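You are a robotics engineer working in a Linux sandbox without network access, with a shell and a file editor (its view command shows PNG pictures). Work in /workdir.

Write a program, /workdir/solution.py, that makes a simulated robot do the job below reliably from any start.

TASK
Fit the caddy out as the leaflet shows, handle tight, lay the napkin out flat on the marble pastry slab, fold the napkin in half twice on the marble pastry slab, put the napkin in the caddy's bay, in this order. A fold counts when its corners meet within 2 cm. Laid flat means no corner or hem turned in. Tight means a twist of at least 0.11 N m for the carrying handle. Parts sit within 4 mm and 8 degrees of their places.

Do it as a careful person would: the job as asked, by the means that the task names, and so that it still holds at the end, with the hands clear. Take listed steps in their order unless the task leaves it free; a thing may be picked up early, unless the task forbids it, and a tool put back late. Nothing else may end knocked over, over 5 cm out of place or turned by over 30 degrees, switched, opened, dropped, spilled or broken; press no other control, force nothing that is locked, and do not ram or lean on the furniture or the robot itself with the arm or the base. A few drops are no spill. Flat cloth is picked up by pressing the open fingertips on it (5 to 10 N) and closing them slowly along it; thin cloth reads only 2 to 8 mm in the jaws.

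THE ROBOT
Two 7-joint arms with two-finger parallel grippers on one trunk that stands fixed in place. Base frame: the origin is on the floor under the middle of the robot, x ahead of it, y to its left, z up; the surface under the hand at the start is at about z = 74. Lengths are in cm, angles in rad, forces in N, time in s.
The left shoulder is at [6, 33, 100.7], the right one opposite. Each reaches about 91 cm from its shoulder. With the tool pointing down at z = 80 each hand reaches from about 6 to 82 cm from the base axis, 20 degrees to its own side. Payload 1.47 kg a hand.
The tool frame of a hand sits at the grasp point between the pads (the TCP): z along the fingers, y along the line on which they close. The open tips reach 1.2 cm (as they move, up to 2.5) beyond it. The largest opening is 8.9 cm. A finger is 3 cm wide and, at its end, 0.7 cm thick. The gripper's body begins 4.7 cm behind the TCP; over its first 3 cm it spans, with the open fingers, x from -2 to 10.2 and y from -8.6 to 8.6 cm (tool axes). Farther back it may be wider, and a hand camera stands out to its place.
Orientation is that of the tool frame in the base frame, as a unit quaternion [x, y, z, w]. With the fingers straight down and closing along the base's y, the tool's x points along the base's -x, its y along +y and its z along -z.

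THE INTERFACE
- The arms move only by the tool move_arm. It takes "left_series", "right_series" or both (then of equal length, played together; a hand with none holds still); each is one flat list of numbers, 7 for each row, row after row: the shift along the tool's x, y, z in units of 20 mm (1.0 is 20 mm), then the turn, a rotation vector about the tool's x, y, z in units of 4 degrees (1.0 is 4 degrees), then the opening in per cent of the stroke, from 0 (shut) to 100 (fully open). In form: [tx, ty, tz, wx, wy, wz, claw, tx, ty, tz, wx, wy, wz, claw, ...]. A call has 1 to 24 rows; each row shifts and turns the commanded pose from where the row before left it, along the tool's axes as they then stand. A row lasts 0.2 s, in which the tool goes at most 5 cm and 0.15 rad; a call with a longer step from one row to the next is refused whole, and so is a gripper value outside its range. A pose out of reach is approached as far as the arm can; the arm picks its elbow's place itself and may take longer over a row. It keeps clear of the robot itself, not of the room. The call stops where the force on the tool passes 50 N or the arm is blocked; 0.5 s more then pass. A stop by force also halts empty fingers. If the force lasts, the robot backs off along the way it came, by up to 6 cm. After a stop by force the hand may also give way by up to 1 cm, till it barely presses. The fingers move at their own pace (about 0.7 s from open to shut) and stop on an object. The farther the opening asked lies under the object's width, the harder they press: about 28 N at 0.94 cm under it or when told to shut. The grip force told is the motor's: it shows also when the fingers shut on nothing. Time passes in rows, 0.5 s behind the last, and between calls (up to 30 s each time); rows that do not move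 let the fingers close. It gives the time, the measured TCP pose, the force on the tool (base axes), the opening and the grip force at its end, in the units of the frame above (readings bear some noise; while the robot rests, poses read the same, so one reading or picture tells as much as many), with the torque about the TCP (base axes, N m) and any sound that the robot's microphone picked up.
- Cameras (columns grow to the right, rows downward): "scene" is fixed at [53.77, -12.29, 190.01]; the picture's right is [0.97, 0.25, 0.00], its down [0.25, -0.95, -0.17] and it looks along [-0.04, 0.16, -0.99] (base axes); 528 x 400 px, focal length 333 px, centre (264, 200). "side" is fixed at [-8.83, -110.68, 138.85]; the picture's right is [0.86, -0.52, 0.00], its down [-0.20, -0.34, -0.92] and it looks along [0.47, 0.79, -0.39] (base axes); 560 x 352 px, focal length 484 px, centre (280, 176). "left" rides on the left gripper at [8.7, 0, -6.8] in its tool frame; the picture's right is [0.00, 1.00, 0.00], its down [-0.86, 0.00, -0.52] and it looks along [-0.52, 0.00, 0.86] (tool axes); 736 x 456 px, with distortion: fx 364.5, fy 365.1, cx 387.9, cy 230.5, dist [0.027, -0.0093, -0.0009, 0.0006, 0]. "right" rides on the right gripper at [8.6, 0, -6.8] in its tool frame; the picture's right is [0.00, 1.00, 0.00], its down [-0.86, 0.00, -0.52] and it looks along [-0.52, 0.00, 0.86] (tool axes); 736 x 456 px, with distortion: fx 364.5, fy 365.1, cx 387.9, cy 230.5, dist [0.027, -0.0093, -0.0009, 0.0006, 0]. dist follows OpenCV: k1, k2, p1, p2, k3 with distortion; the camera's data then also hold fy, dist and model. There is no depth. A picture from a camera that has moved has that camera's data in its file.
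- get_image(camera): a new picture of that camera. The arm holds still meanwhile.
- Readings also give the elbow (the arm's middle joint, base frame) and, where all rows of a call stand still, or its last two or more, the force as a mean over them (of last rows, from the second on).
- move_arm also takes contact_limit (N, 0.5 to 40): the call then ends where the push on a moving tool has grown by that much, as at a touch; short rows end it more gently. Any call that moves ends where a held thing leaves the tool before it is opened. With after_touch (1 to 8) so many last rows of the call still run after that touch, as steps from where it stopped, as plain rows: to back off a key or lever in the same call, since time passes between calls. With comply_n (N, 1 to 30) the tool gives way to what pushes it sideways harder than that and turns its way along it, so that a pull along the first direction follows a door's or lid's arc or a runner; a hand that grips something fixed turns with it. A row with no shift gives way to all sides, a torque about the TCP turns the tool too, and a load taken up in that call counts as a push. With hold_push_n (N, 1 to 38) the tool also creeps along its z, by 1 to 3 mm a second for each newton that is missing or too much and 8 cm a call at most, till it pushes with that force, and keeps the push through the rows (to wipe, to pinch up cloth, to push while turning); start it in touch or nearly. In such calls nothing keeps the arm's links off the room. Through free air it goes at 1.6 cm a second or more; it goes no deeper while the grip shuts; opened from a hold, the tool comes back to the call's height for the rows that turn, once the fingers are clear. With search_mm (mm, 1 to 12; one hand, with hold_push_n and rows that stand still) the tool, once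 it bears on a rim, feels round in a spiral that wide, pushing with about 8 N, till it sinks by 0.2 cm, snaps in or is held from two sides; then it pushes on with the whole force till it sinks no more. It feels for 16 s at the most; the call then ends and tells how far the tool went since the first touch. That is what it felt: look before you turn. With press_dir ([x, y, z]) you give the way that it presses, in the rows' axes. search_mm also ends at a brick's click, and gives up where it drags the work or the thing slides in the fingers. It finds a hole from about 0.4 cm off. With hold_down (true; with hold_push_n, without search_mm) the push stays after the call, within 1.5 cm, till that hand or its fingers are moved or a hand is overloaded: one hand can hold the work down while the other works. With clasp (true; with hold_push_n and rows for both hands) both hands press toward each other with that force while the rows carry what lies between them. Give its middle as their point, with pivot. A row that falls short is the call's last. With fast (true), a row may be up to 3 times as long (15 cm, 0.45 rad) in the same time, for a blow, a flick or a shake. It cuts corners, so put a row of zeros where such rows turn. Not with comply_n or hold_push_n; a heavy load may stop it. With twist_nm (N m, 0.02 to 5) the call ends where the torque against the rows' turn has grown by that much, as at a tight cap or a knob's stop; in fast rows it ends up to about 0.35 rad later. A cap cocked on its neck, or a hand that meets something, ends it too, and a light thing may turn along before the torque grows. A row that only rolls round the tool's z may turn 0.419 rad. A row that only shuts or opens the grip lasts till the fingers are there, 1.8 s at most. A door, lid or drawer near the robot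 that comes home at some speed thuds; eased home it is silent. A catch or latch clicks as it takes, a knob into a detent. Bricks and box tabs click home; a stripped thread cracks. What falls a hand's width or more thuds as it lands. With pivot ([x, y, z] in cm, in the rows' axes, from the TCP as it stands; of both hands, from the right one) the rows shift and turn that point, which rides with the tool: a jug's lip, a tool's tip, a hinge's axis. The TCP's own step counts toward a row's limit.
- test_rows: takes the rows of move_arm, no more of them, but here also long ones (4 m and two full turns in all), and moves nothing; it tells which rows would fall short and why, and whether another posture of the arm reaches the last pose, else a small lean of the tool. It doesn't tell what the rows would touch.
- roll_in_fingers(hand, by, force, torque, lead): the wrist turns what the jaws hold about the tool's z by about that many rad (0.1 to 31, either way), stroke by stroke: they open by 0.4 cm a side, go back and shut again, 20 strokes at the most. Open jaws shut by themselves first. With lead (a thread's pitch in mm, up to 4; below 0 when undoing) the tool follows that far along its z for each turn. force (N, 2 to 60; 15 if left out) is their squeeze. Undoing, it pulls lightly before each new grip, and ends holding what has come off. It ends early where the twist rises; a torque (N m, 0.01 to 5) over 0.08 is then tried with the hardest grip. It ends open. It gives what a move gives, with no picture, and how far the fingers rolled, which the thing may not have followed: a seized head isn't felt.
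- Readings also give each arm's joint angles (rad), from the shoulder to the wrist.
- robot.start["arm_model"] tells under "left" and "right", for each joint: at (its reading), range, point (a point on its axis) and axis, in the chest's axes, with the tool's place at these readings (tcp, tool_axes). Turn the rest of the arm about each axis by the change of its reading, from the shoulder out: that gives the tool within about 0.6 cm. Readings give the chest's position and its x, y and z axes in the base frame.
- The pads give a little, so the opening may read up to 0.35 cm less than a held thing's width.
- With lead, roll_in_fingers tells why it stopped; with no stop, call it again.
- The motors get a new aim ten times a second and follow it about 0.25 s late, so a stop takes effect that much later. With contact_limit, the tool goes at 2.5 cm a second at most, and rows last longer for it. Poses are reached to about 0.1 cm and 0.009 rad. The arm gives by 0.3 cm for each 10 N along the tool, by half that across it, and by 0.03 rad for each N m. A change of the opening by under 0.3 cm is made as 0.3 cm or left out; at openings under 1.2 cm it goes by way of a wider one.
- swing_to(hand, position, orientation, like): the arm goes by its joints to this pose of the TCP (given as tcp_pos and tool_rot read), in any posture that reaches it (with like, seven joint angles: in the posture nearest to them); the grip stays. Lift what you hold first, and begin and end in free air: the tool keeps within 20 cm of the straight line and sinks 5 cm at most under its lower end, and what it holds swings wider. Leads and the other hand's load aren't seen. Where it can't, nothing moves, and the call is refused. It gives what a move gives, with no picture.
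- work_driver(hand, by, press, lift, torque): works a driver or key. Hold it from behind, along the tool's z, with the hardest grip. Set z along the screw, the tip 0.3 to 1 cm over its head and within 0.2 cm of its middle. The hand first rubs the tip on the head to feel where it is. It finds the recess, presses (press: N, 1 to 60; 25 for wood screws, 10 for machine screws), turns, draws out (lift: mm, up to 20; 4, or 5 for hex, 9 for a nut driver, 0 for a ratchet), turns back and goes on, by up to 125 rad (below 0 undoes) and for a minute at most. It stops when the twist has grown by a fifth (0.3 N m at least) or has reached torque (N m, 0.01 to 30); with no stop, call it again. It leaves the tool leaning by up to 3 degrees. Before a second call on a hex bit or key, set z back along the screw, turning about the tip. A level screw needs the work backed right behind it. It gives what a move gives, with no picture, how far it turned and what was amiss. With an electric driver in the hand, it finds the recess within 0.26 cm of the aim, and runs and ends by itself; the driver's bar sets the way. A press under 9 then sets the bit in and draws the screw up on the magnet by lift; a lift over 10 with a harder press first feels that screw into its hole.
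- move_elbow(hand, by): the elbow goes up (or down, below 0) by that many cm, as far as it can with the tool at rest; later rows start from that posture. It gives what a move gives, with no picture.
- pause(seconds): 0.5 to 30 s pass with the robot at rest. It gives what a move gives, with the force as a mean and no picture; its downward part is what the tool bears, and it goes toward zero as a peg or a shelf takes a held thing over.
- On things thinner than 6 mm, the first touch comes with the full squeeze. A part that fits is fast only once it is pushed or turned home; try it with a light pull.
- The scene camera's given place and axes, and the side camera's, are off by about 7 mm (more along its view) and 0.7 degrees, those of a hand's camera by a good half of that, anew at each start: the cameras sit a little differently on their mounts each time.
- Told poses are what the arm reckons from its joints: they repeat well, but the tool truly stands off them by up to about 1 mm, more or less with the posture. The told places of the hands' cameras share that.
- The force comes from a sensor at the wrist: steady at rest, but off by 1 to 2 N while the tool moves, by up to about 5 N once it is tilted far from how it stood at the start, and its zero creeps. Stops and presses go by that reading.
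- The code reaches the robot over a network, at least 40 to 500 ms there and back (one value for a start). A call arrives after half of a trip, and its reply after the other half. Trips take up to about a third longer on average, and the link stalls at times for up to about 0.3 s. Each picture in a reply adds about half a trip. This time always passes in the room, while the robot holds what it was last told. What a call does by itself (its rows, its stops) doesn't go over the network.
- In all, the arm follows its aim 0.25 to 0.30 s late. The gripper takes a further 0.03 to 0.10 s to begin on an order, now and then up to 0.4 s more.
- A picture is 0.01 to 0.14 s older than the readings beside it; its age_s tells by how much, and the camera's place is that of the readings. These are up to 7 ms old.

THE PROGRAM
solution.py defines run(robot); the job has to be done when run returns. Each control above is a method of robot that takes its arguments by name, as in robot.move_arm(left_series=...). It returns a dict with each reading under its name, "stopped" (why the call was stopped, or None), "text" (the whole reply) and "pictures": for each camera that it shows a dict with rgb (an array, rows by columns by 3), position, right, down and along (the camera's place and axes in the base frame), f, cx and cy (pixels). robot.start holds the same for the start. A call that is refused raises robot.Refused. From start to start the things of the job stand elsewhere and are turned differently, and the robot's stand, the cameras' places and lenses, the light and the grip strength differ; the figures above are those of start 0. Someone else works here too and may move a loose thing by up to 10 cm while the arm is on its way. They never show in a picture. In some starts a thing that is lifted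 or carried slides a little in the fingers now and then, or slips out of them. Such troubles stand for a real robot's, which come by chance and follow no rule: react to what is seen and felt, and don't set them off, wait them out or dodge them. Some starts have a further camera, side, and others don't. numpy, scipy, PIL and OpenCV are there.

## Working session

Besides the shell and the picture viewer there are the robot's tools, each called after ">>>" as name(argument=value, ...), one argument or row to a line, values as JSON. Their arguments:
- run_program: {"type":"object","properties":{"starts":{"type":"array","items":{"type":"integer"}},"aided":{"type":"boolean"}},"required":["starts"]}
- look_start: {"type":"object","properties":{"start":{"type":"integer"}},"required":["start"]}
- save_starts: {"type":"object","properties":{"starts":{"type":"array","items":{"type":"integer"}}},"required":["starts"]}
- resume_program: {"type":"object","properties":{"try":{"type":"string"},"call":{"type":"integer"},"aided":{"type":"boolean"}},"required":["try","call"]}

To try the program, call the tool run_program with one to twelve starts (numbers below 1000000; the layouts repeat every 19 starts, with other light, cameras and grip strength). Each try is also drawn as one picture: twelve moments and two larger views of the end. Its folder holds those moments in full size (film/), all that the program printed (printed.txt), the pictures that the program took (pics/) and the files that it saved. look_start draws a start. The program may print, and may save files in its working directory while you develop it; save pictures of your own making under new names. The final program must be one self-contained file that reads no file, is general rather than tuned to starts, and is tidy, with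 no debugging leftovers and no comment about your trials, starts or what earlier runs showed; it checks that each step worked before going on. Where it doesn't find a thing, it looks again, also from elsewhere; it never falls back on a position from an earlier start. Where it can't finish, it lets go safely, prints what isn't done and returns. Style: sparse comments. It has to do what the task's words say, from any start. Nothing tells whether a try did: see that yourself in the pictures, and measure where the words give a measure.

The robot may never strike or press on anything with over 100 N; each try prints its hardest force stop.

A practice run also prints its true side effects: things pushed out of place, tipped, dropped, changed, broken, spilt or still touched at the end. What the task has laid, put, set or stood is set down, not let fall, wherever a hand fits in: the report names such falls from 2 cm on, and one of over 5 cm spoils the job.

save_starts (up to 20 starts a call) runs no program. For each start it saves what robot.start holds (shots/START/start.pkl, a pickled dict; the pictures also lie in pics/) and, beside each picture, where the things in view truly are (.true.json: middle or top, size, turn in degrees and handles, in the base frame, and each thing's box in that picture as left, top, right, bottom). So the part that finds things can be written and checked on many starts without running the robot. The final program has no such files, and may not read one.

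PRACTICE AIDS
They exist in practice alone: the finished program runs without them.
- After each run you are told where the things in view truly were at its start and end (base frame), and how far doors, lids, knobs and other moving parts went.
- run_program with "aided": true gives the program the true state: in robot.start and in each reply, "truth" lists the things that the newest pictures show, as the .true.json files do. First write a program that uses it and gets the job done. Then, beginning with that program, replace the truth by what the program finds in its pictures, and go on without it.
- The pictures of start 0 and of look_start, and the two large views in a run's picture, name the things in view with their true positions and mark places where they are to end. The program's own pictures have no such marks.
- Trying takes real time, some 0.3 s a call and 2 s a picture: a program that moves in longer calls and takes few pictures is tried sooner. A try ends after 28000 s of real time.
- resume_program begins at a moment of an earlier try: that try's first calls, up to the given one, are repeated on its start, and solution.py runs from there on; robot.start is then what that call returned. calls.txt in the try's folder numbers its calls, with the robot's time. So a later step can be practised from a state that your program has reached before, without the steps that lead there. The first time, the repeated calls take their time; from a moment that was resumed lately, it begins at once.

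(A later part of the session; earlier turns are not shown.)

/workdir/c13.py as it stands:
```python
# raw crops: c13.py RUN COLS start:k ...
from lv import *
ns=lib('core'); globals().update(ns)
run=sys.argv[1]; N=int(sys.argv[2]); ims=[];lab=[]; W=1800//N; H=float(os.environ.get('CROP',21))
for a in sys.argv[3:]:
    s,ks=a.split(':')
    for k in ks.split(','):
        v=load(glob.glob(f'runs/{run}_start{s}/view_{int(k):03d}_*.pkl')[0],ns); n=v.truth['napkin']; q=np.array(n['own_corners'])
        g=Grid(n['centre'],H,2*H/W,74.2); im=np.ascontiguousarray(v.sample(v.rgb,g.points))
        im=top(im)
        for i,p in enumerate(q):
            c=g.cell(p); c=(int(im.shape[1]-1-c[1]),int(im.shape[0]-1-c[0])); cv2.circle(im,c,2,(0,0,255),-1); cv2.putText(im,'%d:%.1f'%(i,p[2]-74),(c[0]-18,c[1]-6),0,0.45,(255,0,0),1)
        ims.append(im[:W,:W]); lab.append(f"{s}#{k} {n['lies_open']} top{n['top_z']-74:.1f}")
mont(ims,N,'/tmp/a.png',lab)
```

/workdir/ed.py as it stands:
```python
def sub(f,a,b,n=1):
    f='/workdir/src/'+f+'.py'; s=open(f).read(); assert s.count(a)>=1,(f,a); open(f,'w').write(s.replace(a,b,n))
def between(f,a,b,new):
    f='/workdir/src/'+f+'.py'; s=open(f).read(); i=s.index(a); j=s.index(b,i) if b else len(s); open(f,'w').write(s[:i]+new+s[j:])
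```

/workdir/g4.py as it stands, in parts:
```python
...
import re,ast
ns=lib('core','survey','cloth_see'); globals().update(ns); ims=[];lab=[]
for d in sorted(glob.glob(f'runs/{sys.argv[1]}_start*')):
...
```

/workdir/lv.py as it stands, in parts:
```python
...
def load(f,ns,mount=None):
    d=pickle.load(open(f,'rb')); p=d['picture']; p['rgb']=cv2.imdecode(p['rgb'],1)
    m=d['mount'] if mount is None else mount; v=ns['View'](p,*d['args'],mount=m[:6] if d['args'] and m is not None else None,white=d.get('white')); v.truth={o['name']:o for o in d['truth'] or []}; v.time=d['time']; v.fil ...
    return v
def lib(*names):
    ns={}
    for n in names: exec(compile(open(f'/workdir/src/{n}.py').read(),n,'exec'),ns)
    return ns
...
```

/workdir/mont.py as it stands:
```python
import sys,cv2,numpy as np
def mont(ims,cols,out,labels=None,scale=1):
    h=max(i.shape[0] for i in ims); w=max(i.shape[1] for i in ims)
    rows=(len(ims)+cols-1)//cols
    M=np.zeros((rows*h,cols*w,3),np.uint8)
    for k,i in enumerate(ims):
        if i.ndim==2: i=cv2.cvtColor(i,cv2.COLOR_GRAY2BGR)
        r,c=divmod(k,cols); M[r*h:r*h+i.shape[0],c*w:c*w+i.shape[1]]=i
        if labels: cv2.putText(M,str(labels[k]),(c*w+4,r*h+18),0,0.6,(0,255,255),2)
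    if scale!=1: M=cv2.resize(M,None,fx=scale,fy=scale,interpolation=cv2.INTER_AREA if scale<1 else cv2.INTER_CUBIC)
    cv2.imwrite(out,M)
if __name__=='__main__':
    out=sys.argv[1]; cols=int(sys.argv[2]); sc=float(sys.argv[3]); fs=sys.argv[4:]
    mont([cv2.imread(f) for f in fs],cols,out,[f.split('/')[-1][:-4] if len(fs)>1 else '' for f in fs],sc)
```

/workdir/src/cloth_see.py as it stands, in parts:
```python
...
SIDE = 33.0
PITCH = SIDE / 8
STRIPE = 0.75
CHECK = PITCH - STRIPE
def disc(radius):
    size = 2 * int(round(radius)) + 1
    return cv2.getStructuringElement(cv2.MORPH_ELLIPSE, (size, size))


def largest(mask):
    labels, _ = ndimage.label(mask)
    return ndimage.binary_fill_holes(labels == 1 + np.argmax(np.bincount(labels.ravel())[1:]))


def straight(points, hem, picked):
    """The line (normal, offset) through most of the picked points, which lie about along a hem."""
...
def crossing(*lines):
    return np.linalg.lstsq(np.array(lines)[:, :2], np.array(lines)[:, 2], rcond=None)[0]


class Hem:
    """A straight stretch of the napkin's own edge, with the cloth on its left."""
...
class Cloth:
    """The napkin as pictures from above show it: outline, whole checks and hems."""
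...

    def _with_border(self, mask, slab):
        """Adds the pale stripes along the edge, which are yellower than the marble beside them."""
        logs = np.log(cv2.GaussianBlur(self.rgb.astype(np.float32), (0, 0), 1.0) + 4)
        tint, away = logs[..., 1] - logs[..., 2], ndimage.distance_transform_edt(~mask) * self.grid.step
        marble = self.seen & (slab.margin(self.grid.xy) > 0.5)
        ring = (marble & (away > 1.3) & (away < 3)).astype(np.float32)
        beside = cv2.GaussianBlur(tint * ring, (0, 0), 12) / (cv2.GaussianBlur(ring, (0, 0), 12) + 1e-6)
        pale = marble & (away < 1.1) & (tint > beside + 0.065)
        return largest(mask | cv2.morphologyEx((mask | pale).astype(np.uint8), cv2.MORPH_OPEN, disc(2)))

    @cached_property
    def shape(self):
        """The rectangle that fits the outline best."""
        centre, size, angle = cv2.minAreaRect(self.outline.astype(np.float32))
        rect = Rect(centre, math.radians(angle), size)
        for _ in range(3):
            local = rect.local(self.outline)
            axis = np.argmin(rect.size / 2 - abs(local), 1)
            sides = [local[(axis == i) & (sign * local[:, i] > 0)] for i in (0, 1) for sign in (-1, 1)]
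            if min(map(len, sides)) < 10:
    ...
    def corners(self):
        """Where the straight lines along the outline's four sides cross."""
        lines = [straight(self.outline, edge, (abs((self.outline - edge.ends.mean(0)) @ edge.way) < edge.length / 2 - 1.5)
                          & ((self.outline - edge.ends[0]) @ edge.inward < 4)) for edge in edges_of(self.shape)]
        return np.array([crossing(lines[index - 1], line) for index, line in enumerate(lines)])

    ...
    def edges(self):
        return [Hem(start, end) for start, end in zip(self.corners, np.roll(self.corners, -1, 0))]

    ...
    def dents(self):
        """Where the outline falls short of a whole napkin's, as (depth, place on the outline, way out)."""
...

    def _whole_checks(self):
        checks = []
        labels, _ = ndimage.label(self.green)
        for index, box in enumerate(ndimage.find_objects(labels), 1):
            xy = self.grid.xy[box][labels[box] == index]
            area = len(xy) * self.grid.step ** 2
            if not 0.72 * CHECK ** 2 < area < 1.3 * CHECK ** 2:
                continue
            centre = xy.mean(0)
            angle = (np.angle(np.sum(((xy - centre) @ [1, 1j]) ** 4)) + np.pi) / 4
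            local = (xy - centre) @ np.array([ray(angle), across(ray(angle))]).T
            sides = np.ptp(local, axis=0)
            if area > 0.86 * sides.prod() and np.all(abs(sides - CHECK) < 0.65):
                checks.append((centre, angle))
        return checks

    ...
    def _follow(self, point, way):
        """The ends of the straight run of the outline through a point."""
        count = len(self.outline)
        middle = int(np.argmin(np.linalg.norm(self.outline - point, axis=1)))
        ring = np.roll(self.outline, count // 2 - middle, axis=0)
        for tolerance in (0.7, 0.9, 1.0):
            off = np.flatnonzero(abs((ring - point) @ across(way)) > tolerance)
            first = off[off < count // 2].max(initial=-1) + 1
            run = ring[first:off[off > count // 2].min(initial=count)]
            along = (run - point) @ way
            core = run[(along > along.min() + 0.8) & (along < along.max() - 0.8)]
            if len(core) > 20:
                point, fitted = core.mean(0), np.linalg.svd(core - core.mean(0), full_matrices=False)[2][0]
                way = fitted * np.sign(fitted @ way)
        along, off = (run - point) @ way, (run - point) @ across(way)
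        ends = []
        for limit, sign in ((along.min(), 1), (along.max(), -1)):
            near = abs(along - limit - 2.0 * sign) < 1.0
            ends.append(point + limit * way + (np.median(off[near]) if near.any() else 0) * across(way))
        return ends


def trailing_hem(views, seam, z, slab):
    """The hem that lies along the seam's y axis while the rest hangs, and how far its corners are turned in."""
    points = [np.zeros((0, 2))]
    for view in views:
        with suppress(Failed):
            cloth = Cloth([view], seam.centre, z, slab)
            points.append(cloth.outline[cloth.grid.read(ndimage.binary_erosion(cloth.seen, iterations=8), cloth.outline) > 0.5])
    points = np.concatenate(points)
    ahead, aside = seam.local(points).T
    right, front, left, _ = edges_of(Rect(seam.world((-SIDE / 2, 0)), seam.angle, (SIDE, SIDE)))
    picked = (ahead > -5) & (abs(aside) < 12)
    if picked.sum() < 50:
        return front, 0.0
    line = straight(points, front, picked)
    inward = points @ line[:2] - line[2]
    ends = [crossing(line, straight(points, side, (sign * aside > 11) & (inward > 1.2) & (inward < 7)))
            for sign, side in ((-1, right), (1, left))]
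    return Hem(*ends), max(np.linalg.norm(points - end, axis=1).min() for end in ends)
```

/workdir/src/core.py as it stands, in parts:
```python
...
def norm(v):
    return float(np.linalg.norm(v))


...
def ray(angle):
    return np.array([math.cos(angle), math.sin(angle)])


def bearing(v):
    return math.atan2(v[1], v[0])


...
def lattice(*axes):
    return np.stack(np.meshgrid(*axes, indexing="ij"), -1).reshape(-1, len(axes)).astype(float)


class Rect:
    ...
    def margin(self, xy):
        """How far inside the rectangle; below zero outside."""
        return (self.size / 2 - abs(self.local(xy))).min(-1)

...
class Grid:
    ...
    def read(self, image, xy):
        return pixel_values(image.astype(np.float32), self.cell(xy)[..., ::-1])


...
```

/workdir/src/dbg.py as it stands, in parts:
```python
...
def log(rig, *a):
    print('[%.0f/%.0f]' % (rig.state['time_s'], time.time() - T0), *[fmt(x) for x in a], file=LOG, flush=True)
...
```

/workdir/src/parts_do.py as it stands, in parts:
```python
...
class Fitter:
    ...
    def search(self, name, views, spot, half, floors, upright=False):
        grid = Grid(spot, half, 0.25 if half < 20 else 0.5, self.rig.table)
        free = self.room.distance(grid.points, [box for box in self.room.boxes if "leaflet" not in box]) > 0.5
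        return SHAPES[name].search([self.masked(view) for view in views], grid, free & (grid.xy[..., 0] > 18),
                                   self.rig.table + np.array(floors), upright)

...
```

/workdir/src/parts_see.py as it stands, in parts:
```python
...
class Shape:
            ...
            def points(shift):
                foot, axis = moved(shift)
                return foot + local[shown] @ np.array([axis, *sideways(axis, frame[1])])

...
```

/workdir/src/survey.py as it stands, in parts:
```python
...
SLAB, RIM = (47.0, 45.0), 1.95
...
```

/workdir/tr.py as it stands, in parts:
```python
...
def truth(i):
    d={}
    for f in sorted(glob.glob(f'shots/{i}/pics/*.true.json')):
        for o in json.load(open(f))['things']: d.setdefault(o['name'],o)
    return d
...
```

View /tmp/a.png

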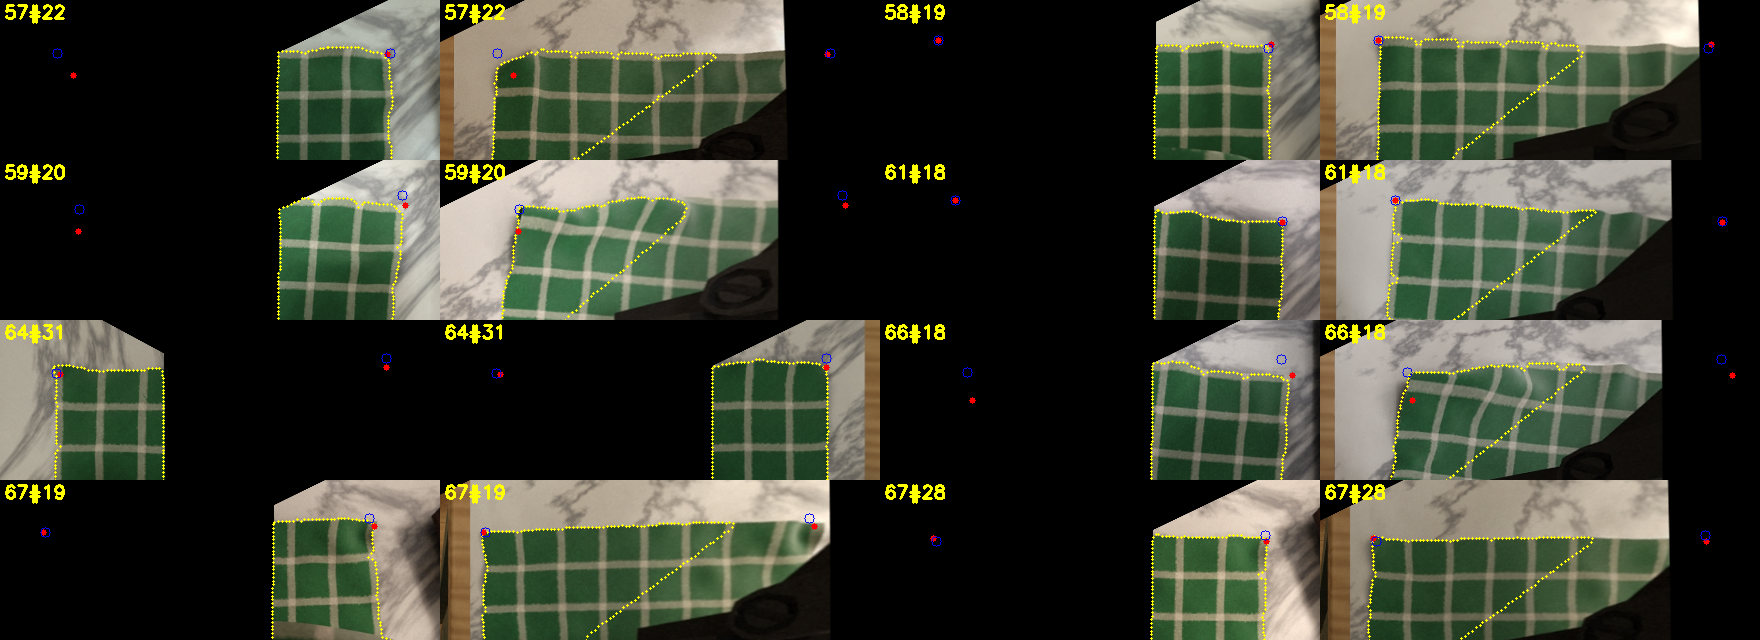

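```bash
cd /workdir; python3 - <<'E'
from ed import *
between('cloth_see','''    picked = (ahead > -5) & (abs(aside) < 12)''',None,'''    ends = []
    for sign, side in ((-1, right), (1, left)):
        line = straight(points, front, (ahead > -5) & (abs(sign * aside - 10.5) < 4))
        ends.append(crossing(line, straight(points, side, (sign * aside > 11) & (abs(points @ line[:2] - line[2] - 3.5) < 2.5))))
    hem, middle = Hem(*ends), points[(ahead > -5) & (abs(aside) < 12)]
    if len(middle) < 50:
        return front, np.inf
    return hem, max(np.percentile(abs((middle - ends[0]) @ hem.inward), 85), abs(hem.length - SIDE),
                    *(np.linalg.norm(points - end, axis=1).min() for end in ends))
''')
sub('cloth_see','and how far its corners are turned in."""','and how far it is from lying flat."""')
E
python3 g4.py 061
```

```text
57 22 [[0.6, -16.7, 0.2], [-1.5, 14.7, 0.1]] [[1.5, -16.6], [0.6, 16.2]] len 32.8 dent 1.1
58 19 [[1.6, -17.1, 0.1], [2.0, 16.1, 0.6]] [[1.4, -16.9], [2.2, 16.1]] len 33.0 dent 0.5
59 20 [[1.5, -18.5, 0.2], [-1.1, 14.2, 0.8]] [[1.6, -18.2], [1.0, 14.1]] len 32.4 dent 0.8
61 18 [[-0.2, -18.2, 0.1], [2.0, 14.5, 0.1]] [[-0.9, -18.2], [1.8, 14.5]] len 32.8 dent 0.6
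64 31 [[1.3, -16.6, 0.1], [0.6, 16.0, 1.4]] [[1.6, -16.7], [1.1, 16.4]] len 33.1 dent 0.5
66 18 [[0.5, -19.2, 0.1], [-2.0, 12.8, 0.1]] [[-0.5, -18.7], [0.4, 13.3]] len 32.1 dent 1.6
67 19 [[1.4, -15.4, 0.9], [0.8, 17.7, 0.1]] [[2.1, -15.0], [0.7, 17.5]] len 32.6 dent 0.4
67 28 [[-0.1, -16.6, 0.7], [0.2, 16.7, 0.5]] [[0.3, -16.6], [-0.1, 16.5]] len 33.0 dent 0.3
```

```bash
cd /workdir; python3 - <<'E'
from ed import *
f='cloth_see'
between(f,'''    def _with_border(self''','''    @cached_property
    def shape''','''    def _with_border(self, mask, slab):
        """Adds the pale stripes along the edge, which are yellower than marble and greener than wood."""
        logs = np.log(cv2.GaussianBlur(self.rgb.astype(np.float32), (0, 0), 1.0) + 4)
        away, on_slab, pale = ndimage.distance_transform_edt(~mask) * self.grid.step, slab.margin(self.grid.xy), mask.copy()
        for ground, tint, rise in ((on_slab > 0.5, logs[..., 1] - logs[..., 2], 0.065), (on_slab < -0.5, self.tone, 0.15)):
            ring = (ground & self.seen & (away > 1.3) & (away < 3)).astype(np.float32)
            weight = cv2.GaussianBlur(ring, (0, 0), 12)
            beside = cv2.GaussianBlur(tint * ring, (0, 0), 12) / (weight + 1e-6)
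            pale |= ground & self.seen & (away < 1.1) & (weight > 0.01) & (tint > beside + rise)
        return largest(mask | cv2.morphologyEx(pale.astype(np.uint8), cv2.MORPH_OPEN, disc(2)))

''')
sub(f,'''    def _whole_checks(self):''','''    def top_corner(self, index):
        """The top layer's corner near that of the outline, found by its checks, and how well these match."""
        step, ways = self.grid.step, np.array([self.edges[index].way, -self.edges[index - 1].way])
        span, reach = np.arange(0, 2 * PITCH, step), np.arange(-0.6, 3.4 + 2 * PITCH, step)
        checks = cv2.GaussianBlur(np.outer(*[span % PITCH < CHECK] * 2).astype(np.float32), (0, 0), 1.5)
        matches = []
        for spins in itertools.product(np.linspace(-0.15, 0.15, 7), repeat=2):
            axes = np.array([ray(bearing(way) + spin) for way, spin in zip(ways, spins)])
            patch = self.grid.read(self.green, self.corners[index] + lattice(reach, reach) @ axes).reshape(len(reach), -1)
            _, match, _, cell = cv2.minMaxLoc(cv2.matchTemplate(cv2.GaussianBlur(patch, (0, 0), 1.5), checks, cv2.TM_CCOEFF_NORMED))
            matches.append((match, self.corners[index] + reach[list(cell[::-1])] @ axes, axes))
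        match, corner, axes = max(matches, key=lambda found: found[0])
        beyond = lattice((-0.5, -0.35), np.linspace(0.4, 3, 8))
        striped = [self.grid.read(self.mask & ~self.green, corner + strip @ axes).mean() > 0.6 for strip in (beyond, beyond[:, ::-1])]
        whole = self.grid.read(self.green, corner + lattice(*[np.linspace(0.4, 3, 8)] * 2) @ axes).mean()
        return corner - STRIPE * np.array(striped) @ axes, match * whole

    def _whole_checks(self):''')
E
cat > g5.py <<'E'
from lv import *
import re,ast,time
ns=lib('core','survey','cloth_see'); globals().update(ns)
L=pickle.load(open('/tmp/folded.pkl','rb'))
for d,k,n,g in L:
    v=load(glob.glob(f'{d}/view_{k:03d}_*.pkl')[0],ns); T=v.truth['napkin']; q=np.array(T['own_corners']); ce=np.array(T['centre'][:2])
    m=re.search(r'survey (\[.*?\]) (\S+)',open(d+'/log.txt').read()); slab=Rect(ast.literal_eval(m[1]),float(m[2]),SLAB) if m else Rect(v.truth['marble pastry slab']['top'],0,SLAB)
    z=v.table+0.2+0.25*n+1.5*(q[:,2].min()>75.2)
    c=Cloth([v],ce,z,slab)
    if len(c.cut): continue
    s=''
    for i in np.argsort([np.linalg.norm(q[:,:2]-p,axis=1).min() for p in c.corners])[:3-n]:
        t=time.time(); top,match=c.top_corner(i); R=np.array([c.edges[i].way,-c.edges[i-1].way])
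        qq=q[np.argsort(np.linalg.norm(q[:,:2]-c.corners[i],axis=1))[:2*n]]; qq=qq[np.argsort(-qq[:,2])]
        gap=max(norm(a-b) for a,b in itertools.combinations(qq,2))
        f=lambda p:'(%.1f,%.1f)'%tuple(R@(p[:2]-c.corners[i]))
        s+=f' | gap {gap:.1f} m{match:.2f} T{f(top)} dent {c.dents[3*i][0]:.1f} true '+' '.join(f(p)+'%.1f'%(p[2]-74) for p in qq)
    print(d[5:8],d[-2:],k,s)
print(time.time()-t)
E
python3 g5.py
```

```text
055 57 3  | gap 3.6 m0.75 T(0.8,0.1) dent 0.1 true (3.0,0.2)1.3 (-0.4,-0.1)0.1 | gap 1.8 m0.83 T(0.9,-0.5) dent 0.1 true (1.3,-0.3)1.0 (-0.3,-0.3)0.1
055 57 4  | gap 2.5 m0.90 T(1.3,-0.7) dent 0.1 true (2.2,-0.6)0.6 (-0.2,-0.4)0.1 | gap 1.4 m0.91 T(0.3,-0.4) dent 0.3 true (0.5,-0.4)0.5 (-0.8,0.0)0.1
055 57 5  | gap 2.4 m0.94 T(1.6,-0.5) dent 0.1 true (2.1,-0.4)0.6 (-0.2,-0.2)0.1 | gap 3.5 m0.87 T(1.4,2.6) dent 0.2 true (3.0,-1.4)0.3 (-0.3,-0.2)0.1
055 57 6  | gap 2.2 m0.95 T(1.7,-0.3) dent 0.1 true (1.9,-0.4)0.5 (-0.2,-0.0)0.1 | gap 2.6 m0.78 T(1.4,3.6) dent 0.6 true (2.0,-1.0)0.3 (-0.3,0.3)0.1
055 57 7  | gap 2.3 m0.96 T(1.7,-0.3) dent 0.2 true (2.0,-0.3)0.6 (-0.2,-0.1)0.1 | gap 1.7 m0.71 T(1.4,3.0) dent 0.3 true (-0.1,-0.5)0.1 (1.6,-0.6)0.1
055 57 8  | gap 2.2 m0.97 T(1.7,-0.3) dent 0.2 true (1.9,-0.3)0.5 (-0.2,-0.0)0.1 | gap 2.1 m0.82 T(1.7,3.6) dent 0.6 true (-0.3,0.2)0.1 (1.5,-0.9)0.1
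056 57 4  | gap 0.8 m0.94 T(2.6,-0.4) dent 0.1 true (-0.2,0.2)0.8 (-0.3,-0.1)0.1 | gap 2.3 m0.91 T(-0.2,0.0) dent 0.4 true (-0.6,0.0)0.7 (1.2,-1.3)0.1
057 57 4  | gap 1.6 m0.97 T(0.3,0.5) dent 0.1 true (0.3,0.6)1.4 (-0.3,-0.2)0.1 | gap 0.8 m0.91 T(-0.6,-0.3) dent 0.1 true (-0.4,-0.3)0.9 (-0.4,-0.3)0.1
058 57 4  | gap 3.0 m0.79 T(2.8,2.3) dent 0.1 true (0.1,2.8)0.7 (-0.1,-0.1)0.1 | gap 0.8 m0.95 T(-0.5,0.1) dent 0.1 true (-0.7,-0.1)0.8 (-0.5,-0.3)0.1
058 57 13  | gap 2.7 m0.93 T(0.3,0.0) dent 0.2 true (0.3,0.1)1.7 (0.4,-0.4)0.2 (-0.5,2.1)0.2 (0.0,0.2)0.1
058 57 14  | gap 2.7 m0.94 T(0.1,0.0) dent 0.1 true (0.2,-0.1)1.7 (-0.6,2.0)0.3 (0.3,-0.5)0.2 (-0.1,-0.0)0.1
058 57 22  | gap 2.7 m0.96 T(0.5,1.9) dent 1.2 true (0.4,2.1)2.9 (0.5,1.9)1.8 (1.3,0.4)1.7 (0.3,2.9)1.7
060 44 64  | gap 1.1 m0.80 T(-0.3,2.5) dent 0.5 true (0.2,0.6)1.1 (-0.0,0.9)0.1 | gap 1.6 m0.58 T(3.2,0.4) dent 2.0 true (2.7,0.7)0.2 (1.2,0.2)0.1
060 44 81  | gap 1.8 m0.96 T(0.2,-0.3) dent 0.0 true (0.4,0.2)1.6 (-0.5,0.2)0.1 | gap 2.2 m0.93 T(2.0,0.7) dent 0.7 true (-0.8,1.0)1.5 (0.5,-0.1)0.1
061 57 24  | gap 2.8 m0.87 T(-0.0,2.4) dent 0.8 true (0.5,2.6)1.1 (0.0,0.0)0.1 | gap 1.7 m0.88 T(1.9,0.1) dent 1.7 true (1.8,0.1)0.9 (2.5,1.3)0.1
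061 57 25  | gap 2.9 m0.82 T(-0.0,2.5) dent 0.6 true (0.7,2.7)1.1 (0.0,0.0)0.1 | gap 1.6 m0.90 T(1.9,-0.3) dent 1.5 true (1.8,-0.1)0.9 (2.3,1.1)0.1
061 58 22  | gap 0.5 m0.93 T(-0.1,-0.1) dent 0.2 true (-0.1,-0.0)0.1 (0.4,-0.1)0.1 | gap 0.5 m0.94 T(-0.2,0.2) dent 0.1 true (-0.5,-0.1)0.3 (-0.0,-0.4)0.1
061 58 24  | gap 1.3 m0.87 T(3.0,2.8) dent 0.1 true (-0.4,-0.4)-0.3 (0.0,-0.1)-1.5 | gap 0.5 m0.93 T(-0.2,-0.1) dent 0.2 true (-0.2,-0.0)0.1 (0.3,-0.1)0.1
061 58 26  | gap 1.9 m0.92 T(0.8,0.0) dent 0.3 true (0.7,0.2)1.4 (0.1,0.1)0.4 (1.7,-0.0)0.1 (2.0,-0.2)0.1
061 58 27  | gap 1.9 m0.93 T(0.5,0.0) dent 0.3 true (0.5,0.0)1.1 (-0.1,-0.1)0.4 (1.6,-0.1)0.1 (1.8,-0.3)0.1
061 58 28  | gap 2.0 m0.94 T(0.5,0.0) dent 0.3 true (0.5,0.1)1.1 (-0.1,0.0)0.4 (1.6,-0.1)0.1 (1.9,-0.3)0.1
061 58 31  | gap 1.6 m0.96 T(0.3,0.3) dent 0.5 true (0.3,0.3)2.6 (0.4,0.3)2.5 (0.5,0.1)1.7 (-0.3,1.3)1.6
061 59 23  | gap 5.4 m0.57 T(0.3,3.4) dent 1.0 true (0.7,5.6)0.6 (-0.2,0.2)0.2 | gap 0.8 m0.74 T(1.4,-0.2) dent 0.1 true (1.7,0.5)0.5 (1.5,-0.2)0.3
061 59 24  | gap 5.4 m0.52 T(0.4,3.4) dent 0.8 true (0.6,5.5)0.6 (-0.2,0.1)0.1 | gap 0.8 m0.72 T(1.3,-0.2) dent 0.1 true (1.7,0.5)0.5 (1.5,-0.2)0.3
061 61 21  | gap 5.2 m0.37 T(0.1,3.4) dent 0.1 true (0.6,5.1)0.2 (-0.0,-0.0)0.1 | gap 0.8 m0.61 T(1.5,0.4) dent 0.7 true (0.8,0.4)0.2 (0.1,0.1)0.1
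061 64 34  | gap 0.9 m0.91 T(0.2,1.0) dent 0.3 true (0.4,0.9)0.3 (0.1,0.1)0.1 | gap 1.4 m0.56 T(1.0,3.5) dent 0.1 true (0.4,0.1)1.4 (1.4,-0.3)0.5
061 64 36  | gap 0.9 m0.91 T(0.5,1.0) dent 0.3 true (0.4,0.9)0.3 (0.1,0.1)0.1 | gap 1.2 m0.70 T(0.9,-0.0) dent 0.1 true (0.1,-0.1)1.1 (1.1,-0.3)0.4
061 64 38  | gap 1.2 m0.81 T(0.8,-0.0) dent 0.1 true (-0.0,0.1)1.1 (1.0,-0.2)0.4 | gap 0.9 m0.89 T(2.7,0.8) dent 0.4 true (-0.5,0.6)-0.3 (-0.5,0.0)-1.0
061 64 40  | gap 1.2 m0.80 T(0.8,-0.0) dent 0.1 true (0.1,0.0)1.1 (1.1,-0.2)0.4 | gap 0.9 m0.89 T(2.1,0.9) dent 0.4 true (-0.7,0.8)-0.7 (-0.6,0.1)-1.3
061 64 42  | gap 1.3 m0.95 T(0.3,0.3) dent 0.3 true (0.2,0.3)1.0 (-0.0,0.5)0.8 (0.8,0.4)0.5 (1.1,-0.1)0.3
061 64 43  | gap 1.3 m0.95 T(0.3,0.1) dent 0.3 true (0.3,0.2)1.0 (0.0,0.4)0.8 (0.8,0.4)0.5 (1.1,-0.1)0.3
061 67 22  | gap 2.1 m0.94 T(0.2,-0.5) dent 0.6 true (-0.9,1.3)0.3 (0.2,-0.4)0.1 | gap 0.9 m0.93 T(-0.5,2.6) dent 0.3 true (-0.7,0.1)1.0 (-0.7,-0.1)0.1
061 67 31  | gap 0.8 m0.80 T(0.0,0.5) dent 1.1 true (0.4,0.2)0.3 (-0.4,0.0)0.1 | gap 1.4 m0.81 T(0.0,0.3) dent 0.1 true (0.1,0.8)1.1 (-0.2,-0.4)0.3
061 67 32  | gap 0.8 m0.83 T(0.4,0.5) dent 1.1 true (0.5,0.3)0.3 (-0.3,0.1)0.1 | gap 1.4 m0.82 T(0.0,0.0) dent 0.0 true (0.2,0.5)1.1 (-0.3,-0.5)0.3
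0.03738594055175781
```

```bash
cd /workdir; python3 - <<'E'
from ed import *
f='cloth_see'
between(f,'''        span, reach = np.arange(0, 2 * PITCH''','''        beyond = lattice(''','''        span, reach = np.arange(0, 2 * PITCH, step), np.arange(-1.4, 3.4 + 2 * PITCH, step)
        checks = cv2.GaussianBlur(np.outer(*[span % PITCH < CHECK] * 2).astype(np.float32), (0, 0), 1.5)
        matches = []
        for spins in itertools.product(np.linspace(-0.15, 0.15, 7), repeat=2):
            axes = np.array([ray(bearing(way) + spin) for way, spin in zip(ways, spins)])
            patch = self.grid.read(self.green, self.corners[index] + lattice(reach, reach) @ axes).reshape(len(reach), -1)
            match = cv2.matchTemplate(cv2.GaussianBlur(patch, (0, 0), 1.5), checks, cv2.TM_CCOEFF_NORMED)
            merit = match - 0.045 * step * np.indices(match.shape).sum(0)
            cell = np.unravel_index(np.argmax(merit), merit.shape)
            matches.append((merit[cell], match[cell], self.corners[index] + reach[list(cell)] @ axes, axes))
        _, match, corner, axes = max(matches, key=lambda found: found[0])
''')
E
python3 g5.py | cut -c1-210
```

```text
055 57 3  | gap 3.6 m0.74 T(0.6,0.0) dent 0.1 true (3.0,0.2)1.3 (-0.4,-0.1)0.1 | gap 1.8 m0.80 T(0.7,0.2) dent 0.1 true (1.3,-0.3)1.0 (-0.3,-0.3)0.1
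055 57 4  | gap 2.5 m0.89 T(1.3,-0.7) dent 0.1 true (2.2,-0.6)0.6 (-0.2,-0.4)0.1 | gap 1.4 m0.90 T(0.2,-0.4) dent 0.3 true (0.5,-0.4)0.5 (-0.8,0.0)0.1
055 57 5  | gap 2.4 m0.93 T(1.4,-0.4) dent 0.1 true (2.1,-0.4)0.6 (-0.2,-0.2)0.1 | gap 3.5 m0.84 T(1.1,2.5) dent 0.2 true (3.0,-1.4)0.3 (-0.3,-0.2)0.1
055 57 6  | gap 2.2 m0.96 T(1.6,-0.2) dent 0.1 true (1.9,-0.4)0.5 (-0.2,-0.0)0.1 | gap 2.6 m0.68 T(0.7,0.0) dent 0.6 true (2.0,-1.0)0.3 (-0.3,0.3)0.1
055 57 7  | gap 2.3 m0.95 T(1.5,-0.2) dent 0.2 true (2.0,-0.3)0.6 (-0.2,-0.1)0.1 | gap 1.7 m0.68 T(1.1,2.9) dent 0.3 true (-0.1,-0.5)0.1 (1.6,-0.6)0.1
055 57 8  | gap 2.2 m0.96 T(1.5,-0.2) dent 0.2 true (1.9,-0.3)0.5 (-0.2,-0.0)0.1 | gap 2.1 m0.69 T(0.7,-0.1) dent 0.6 true (-0.3,0.2)0.1 (1.5,-0.9)0.1
056 57 4  | gap 0.8 m0.83 T(-0.6,0.2) dent 0.1 true (-0.2,0.2)0.8 (-0.3,-0.1)0.1 | gap 2.3 m0.91 T(-0.4,0.1) dent 0.4 true (-0.6,0.0)0.7 (1.2,-1.3)0.1
057 57 4  | gap 1.6 m0.96 T(-0.0,0.5) dent 0.1 true (0.3,0.6)1.4 (-0.3,-0.2)0.1 | gap 0.8 m0.91 T(-0.5,-0.4) dent 0.1 true (-0.4,-0.3)0.9 (-0.4,-0.3)0.1
058 57 4  | gap 3.0 m0.77 T(2.8,2.2) dent 0.1 true (0.1,2.8)0.7 (-0.1,-0.1)0.1 | gap 0.8 m0.95 T(-0.5,0.0) dent 0.1 true (-0.7,-0.1)0.8 (-0.5,-0.3)0.1
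058 57 13  | gap 2.7 m0.93 T(0.1,0.1) dent 0.2 true (0.3,0.1)1.7 (0.4,-0.4)0.2 (-0.5,2.1)0.2 (0.0,0.2)0.1
058 57 14  | gap 2.7 m0.93 T(0.1,0.1) dent 0.1 true (0.2,-0.1)1.7 (-0.6,2.0)0.3 (0.3,-0.5)0.2 (-0.1,-0.0)0.1
058 57 22  | gap 2.7 m0.97 T(0.6,1.8) dent 1.2 true (0.4,2.1)2.9 (0.5,1.9)1.8 (1.3,0.4)1.7 (0.3,2.9)1.7
060 44 64  | gap 1.1 m0.80 T(-0.4,2.5) dent 0.5 true (0.2,0.6)1.1 (-0.0,0.9)0.1 | gap 1.6 m0.59 T(3.1,0.3) dent 2.0 true (2.7,0.7)0.2 (1.2,0.2)0.1
060 44 81  | gap 1.8 m0.95 T(-0.0,-0.5) dent 0.0 true (0.4,0.2)1.6 (-0.5,0.2)0.1 | gap 2.2 m0.93 T(1.9,0.8) dent 0.7 true (-0.8,1.0)1.5 (0.5,-0.1)0.1
061 57 24  | gap 2.8 m0.86 T(0.0,2.4) dent 0.8 true (0.5,2.6)1.1 (0.0,0.0)0.1 | gap 1.7 m0.87 T(1.8,-0.1) dent 1.7 true (1.8,0.1)0.9 (2.5,1.3)0.1
061 57 25  | gap 2.9 m0.83 T(0.1,2.5) dent 0.6 true (0.7,2.7)1.1 (0.0,0.0)0.1 | gap 1.6 m0.89 T(1.7,-0.2) dent 1.5 true (1.8,-0.1)0.9 (2.3,1.1)0.1
061 58 22  | gap 0.5 m0.93 T(-0.3,-0.3) dent 0.2 true (-0.1,-0.0)0.1 (0.4,-0.1)0.1 | gap 0.5 m0.94 T(-0.3,0.1) dent 0.1 true (-0.5,-0.1)0.3 (-0.0,-0.4)0.1
061 58 24  | gap 1.3 m0.78 T(-0.3,-0.1) dent 0.1 true (-0.4,-0.4)-0.3 (0.0,-0.1)-1.5 | gap 0.5 m0.93 T(-0.3,-0.3) dent 0.2 true (-0.2,-0.0)0.1 (0.3,-0.1)0.1
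061 58 26  | gap 1.9 m0.91 T(0.6,-0.0) dent 0.3 true (0.7,0.2)1.4 (0.1,0.1)0.4 (1.7,-0.0)0.1 (2.0,-0.2)0.1
061 58 27  | gap 1.9 m0.93 T(0.5,-0.0) dent 0.3 true (0.5,0.0)1.1 (-0.1,-0.1)0.4 (1.6,-0.1)0.1 (1.8,-0.3)0.1
061 58 28  | gap 2.0 m0.93 T(0.5,-0.0) dent 0.3 true (0.5,0.1)1.1 (-0.1,0.0)0.4 (1.6,-0.1)0.1 (1.9,-0.3)0.1
061 58 31  | gap 1.6 m0.95 T(0.2,0.1) dent 0.5 true (0.3,0.3)2.6 (0.4,0.3)2.5 (0.5,0.1)1.7 (-0.3,1.3)1.6
061 59 23  | gap 5.4 m0.57 T(0.3,3.5) dent 1.0 true (0.7,5.6)0.6 (-0.2,0.2)0.2 | gap 0.8 m0.74 T(1.4,-0.5) dent 0.1 true (1.7,0.5)0.5 (1.5,-0.2)0.3
061 59 24  | gap 5.4 m0.61 T(-0.4,0.2) dent 0.8 true (0.6,5.5)0.6 (-0.2,0.1)0.1 | gap 0.8 m0.73 T(1.3,-0.5) dent 0.1 true (1.7,0.5)0.5 (1.5,-0.2)0.3
061 61 21  | gap 5.2 m0.49 T(-0.2,-0.2) dent 0.1 true (0.6,5.1)0.2 (-0.0,-0.0)0.1 | gap 0.8 m0.62 T(1.5,0.2) dent 0.7 true (0.8,0.4)0.2 (0.1,0.1)0.1
061 64 34  | gap 0.9 m0.91 T(0.2,1.1) dent 0.3 true (0.4,0.9)0.3 (0.1,0.1)0.1 | gap 1.4 m0.67 T(0.9,-0.1) dent 0.1 true (0.4,0.1)1.4 (1.4,-0.3)0.5
061 64 36  | gap 0.9 m0.90 T(0.2,1.0) dent 0.3 true (0.4,0.9)0.3 (0.1,0.1)0.1 | gap 1.2 m0.68 T(0.7,-0.3) dent 0.1 true (0.1,-0.1)1.1 (1.1,-0.3)0.4
061 64 38  | gap 1.2 m0.79 T(1.5,-0.1) dent 0.1 true (-0.0,0.1)1.1 (1.0,-0.2)0.4 | gap 0.9 m0.71 T(-0.6,1.0) dent 0.4 true (-0.5,0.6)-0.3 (-0.5,0.0)-1.0
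061 64 40  | gap 1.2 m0.77 T(1.5,-0.1) dent 0.1 true (0.1,0.0)1.1 (1.1,-0.2)0.4 | gap 0.9 m0.54 T(-1.0,1.0) dent 0.4 true (-0.7,0.8)-0.7 (-0.6,0.1)-1.3
061 64 42  | gap 1.3 m0.95 T(0.2,0.3) dent 0.3 true (0.2,0.3)1.0 (-0.0,0.5)0.8 (0.8,0.4)0.5 (1.1,-0.1)0.3
061 64 43  | gap 1.3 m0.95 T(0.2,0.1) dent 0.3 true (0.3,0.2)1.0 (0.0,0.4)0.8 (0.8,0.4)0.5 (1.1,-0.1)0.3
061 67 22  | gap 2.1 m0.95 T(0.2,-0.4) dent 0.6 true (-0.9,1.3)0.3 (0.2,-0.4)0.1 | gap 0.9 m0.93 T(0.2,-0.4) dent 0.3 true (-0.7,0.1)1.0 (-0.7,-0.1)0.1
061 67 31  | gap 0.8 m0.81 T(0.1,0.5) dent 1.1 true (0.4,0.2)0.3 (-0.4,0.0)0.1 | gap 1.4 m0.80 T(-0.0,-0.0) dent 0.1 true (0.1,0.8)1.1 (-0.2,-0.4)0.3
061 67 32  | gap 0.8 m0.83 T(0.1,0.5) dent 1.1 true (0.5,0.3)0.3 (-0.3,0.1)0.1 | gap 1.4 m0.82 T(-0.0,-0.0) dent 0.0 true (0.2,0.5)1.1 (-0.3,-0.5)0.3
0.044664859771728516
```

```bash
cd /workdir; for s in 57 58 59 60 61 62 63 64 65 66 67 68; do echo -n "$s: "; grep "LAY tip" runs/061_start$s/log.txt | grep -o "tag \[[0-9.]*" | sort | uniq -c | tr '\n' ' '; echo; done; CROP=24 python3 c13.py 061 6 60:11,12,13,16,17,20,22,23 61:25,27,28,30,31,35 65:20,21,22,23,24,25 68:14,15,17,19
```

```text
57: 
58:       2 tag [6.5 
59:       3 tag [8.1 
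60:      14 tag [8.1 
61:      11 tag [8.1 
62:       4 tag [6.5 
63:       7 tag [8.1 
64:       4 tag [8.1 
65:       7 tag [6.5 
66:       4 tag [8.1 
67:       3 tag [6.5 
68:      10 tag [6.5 
```

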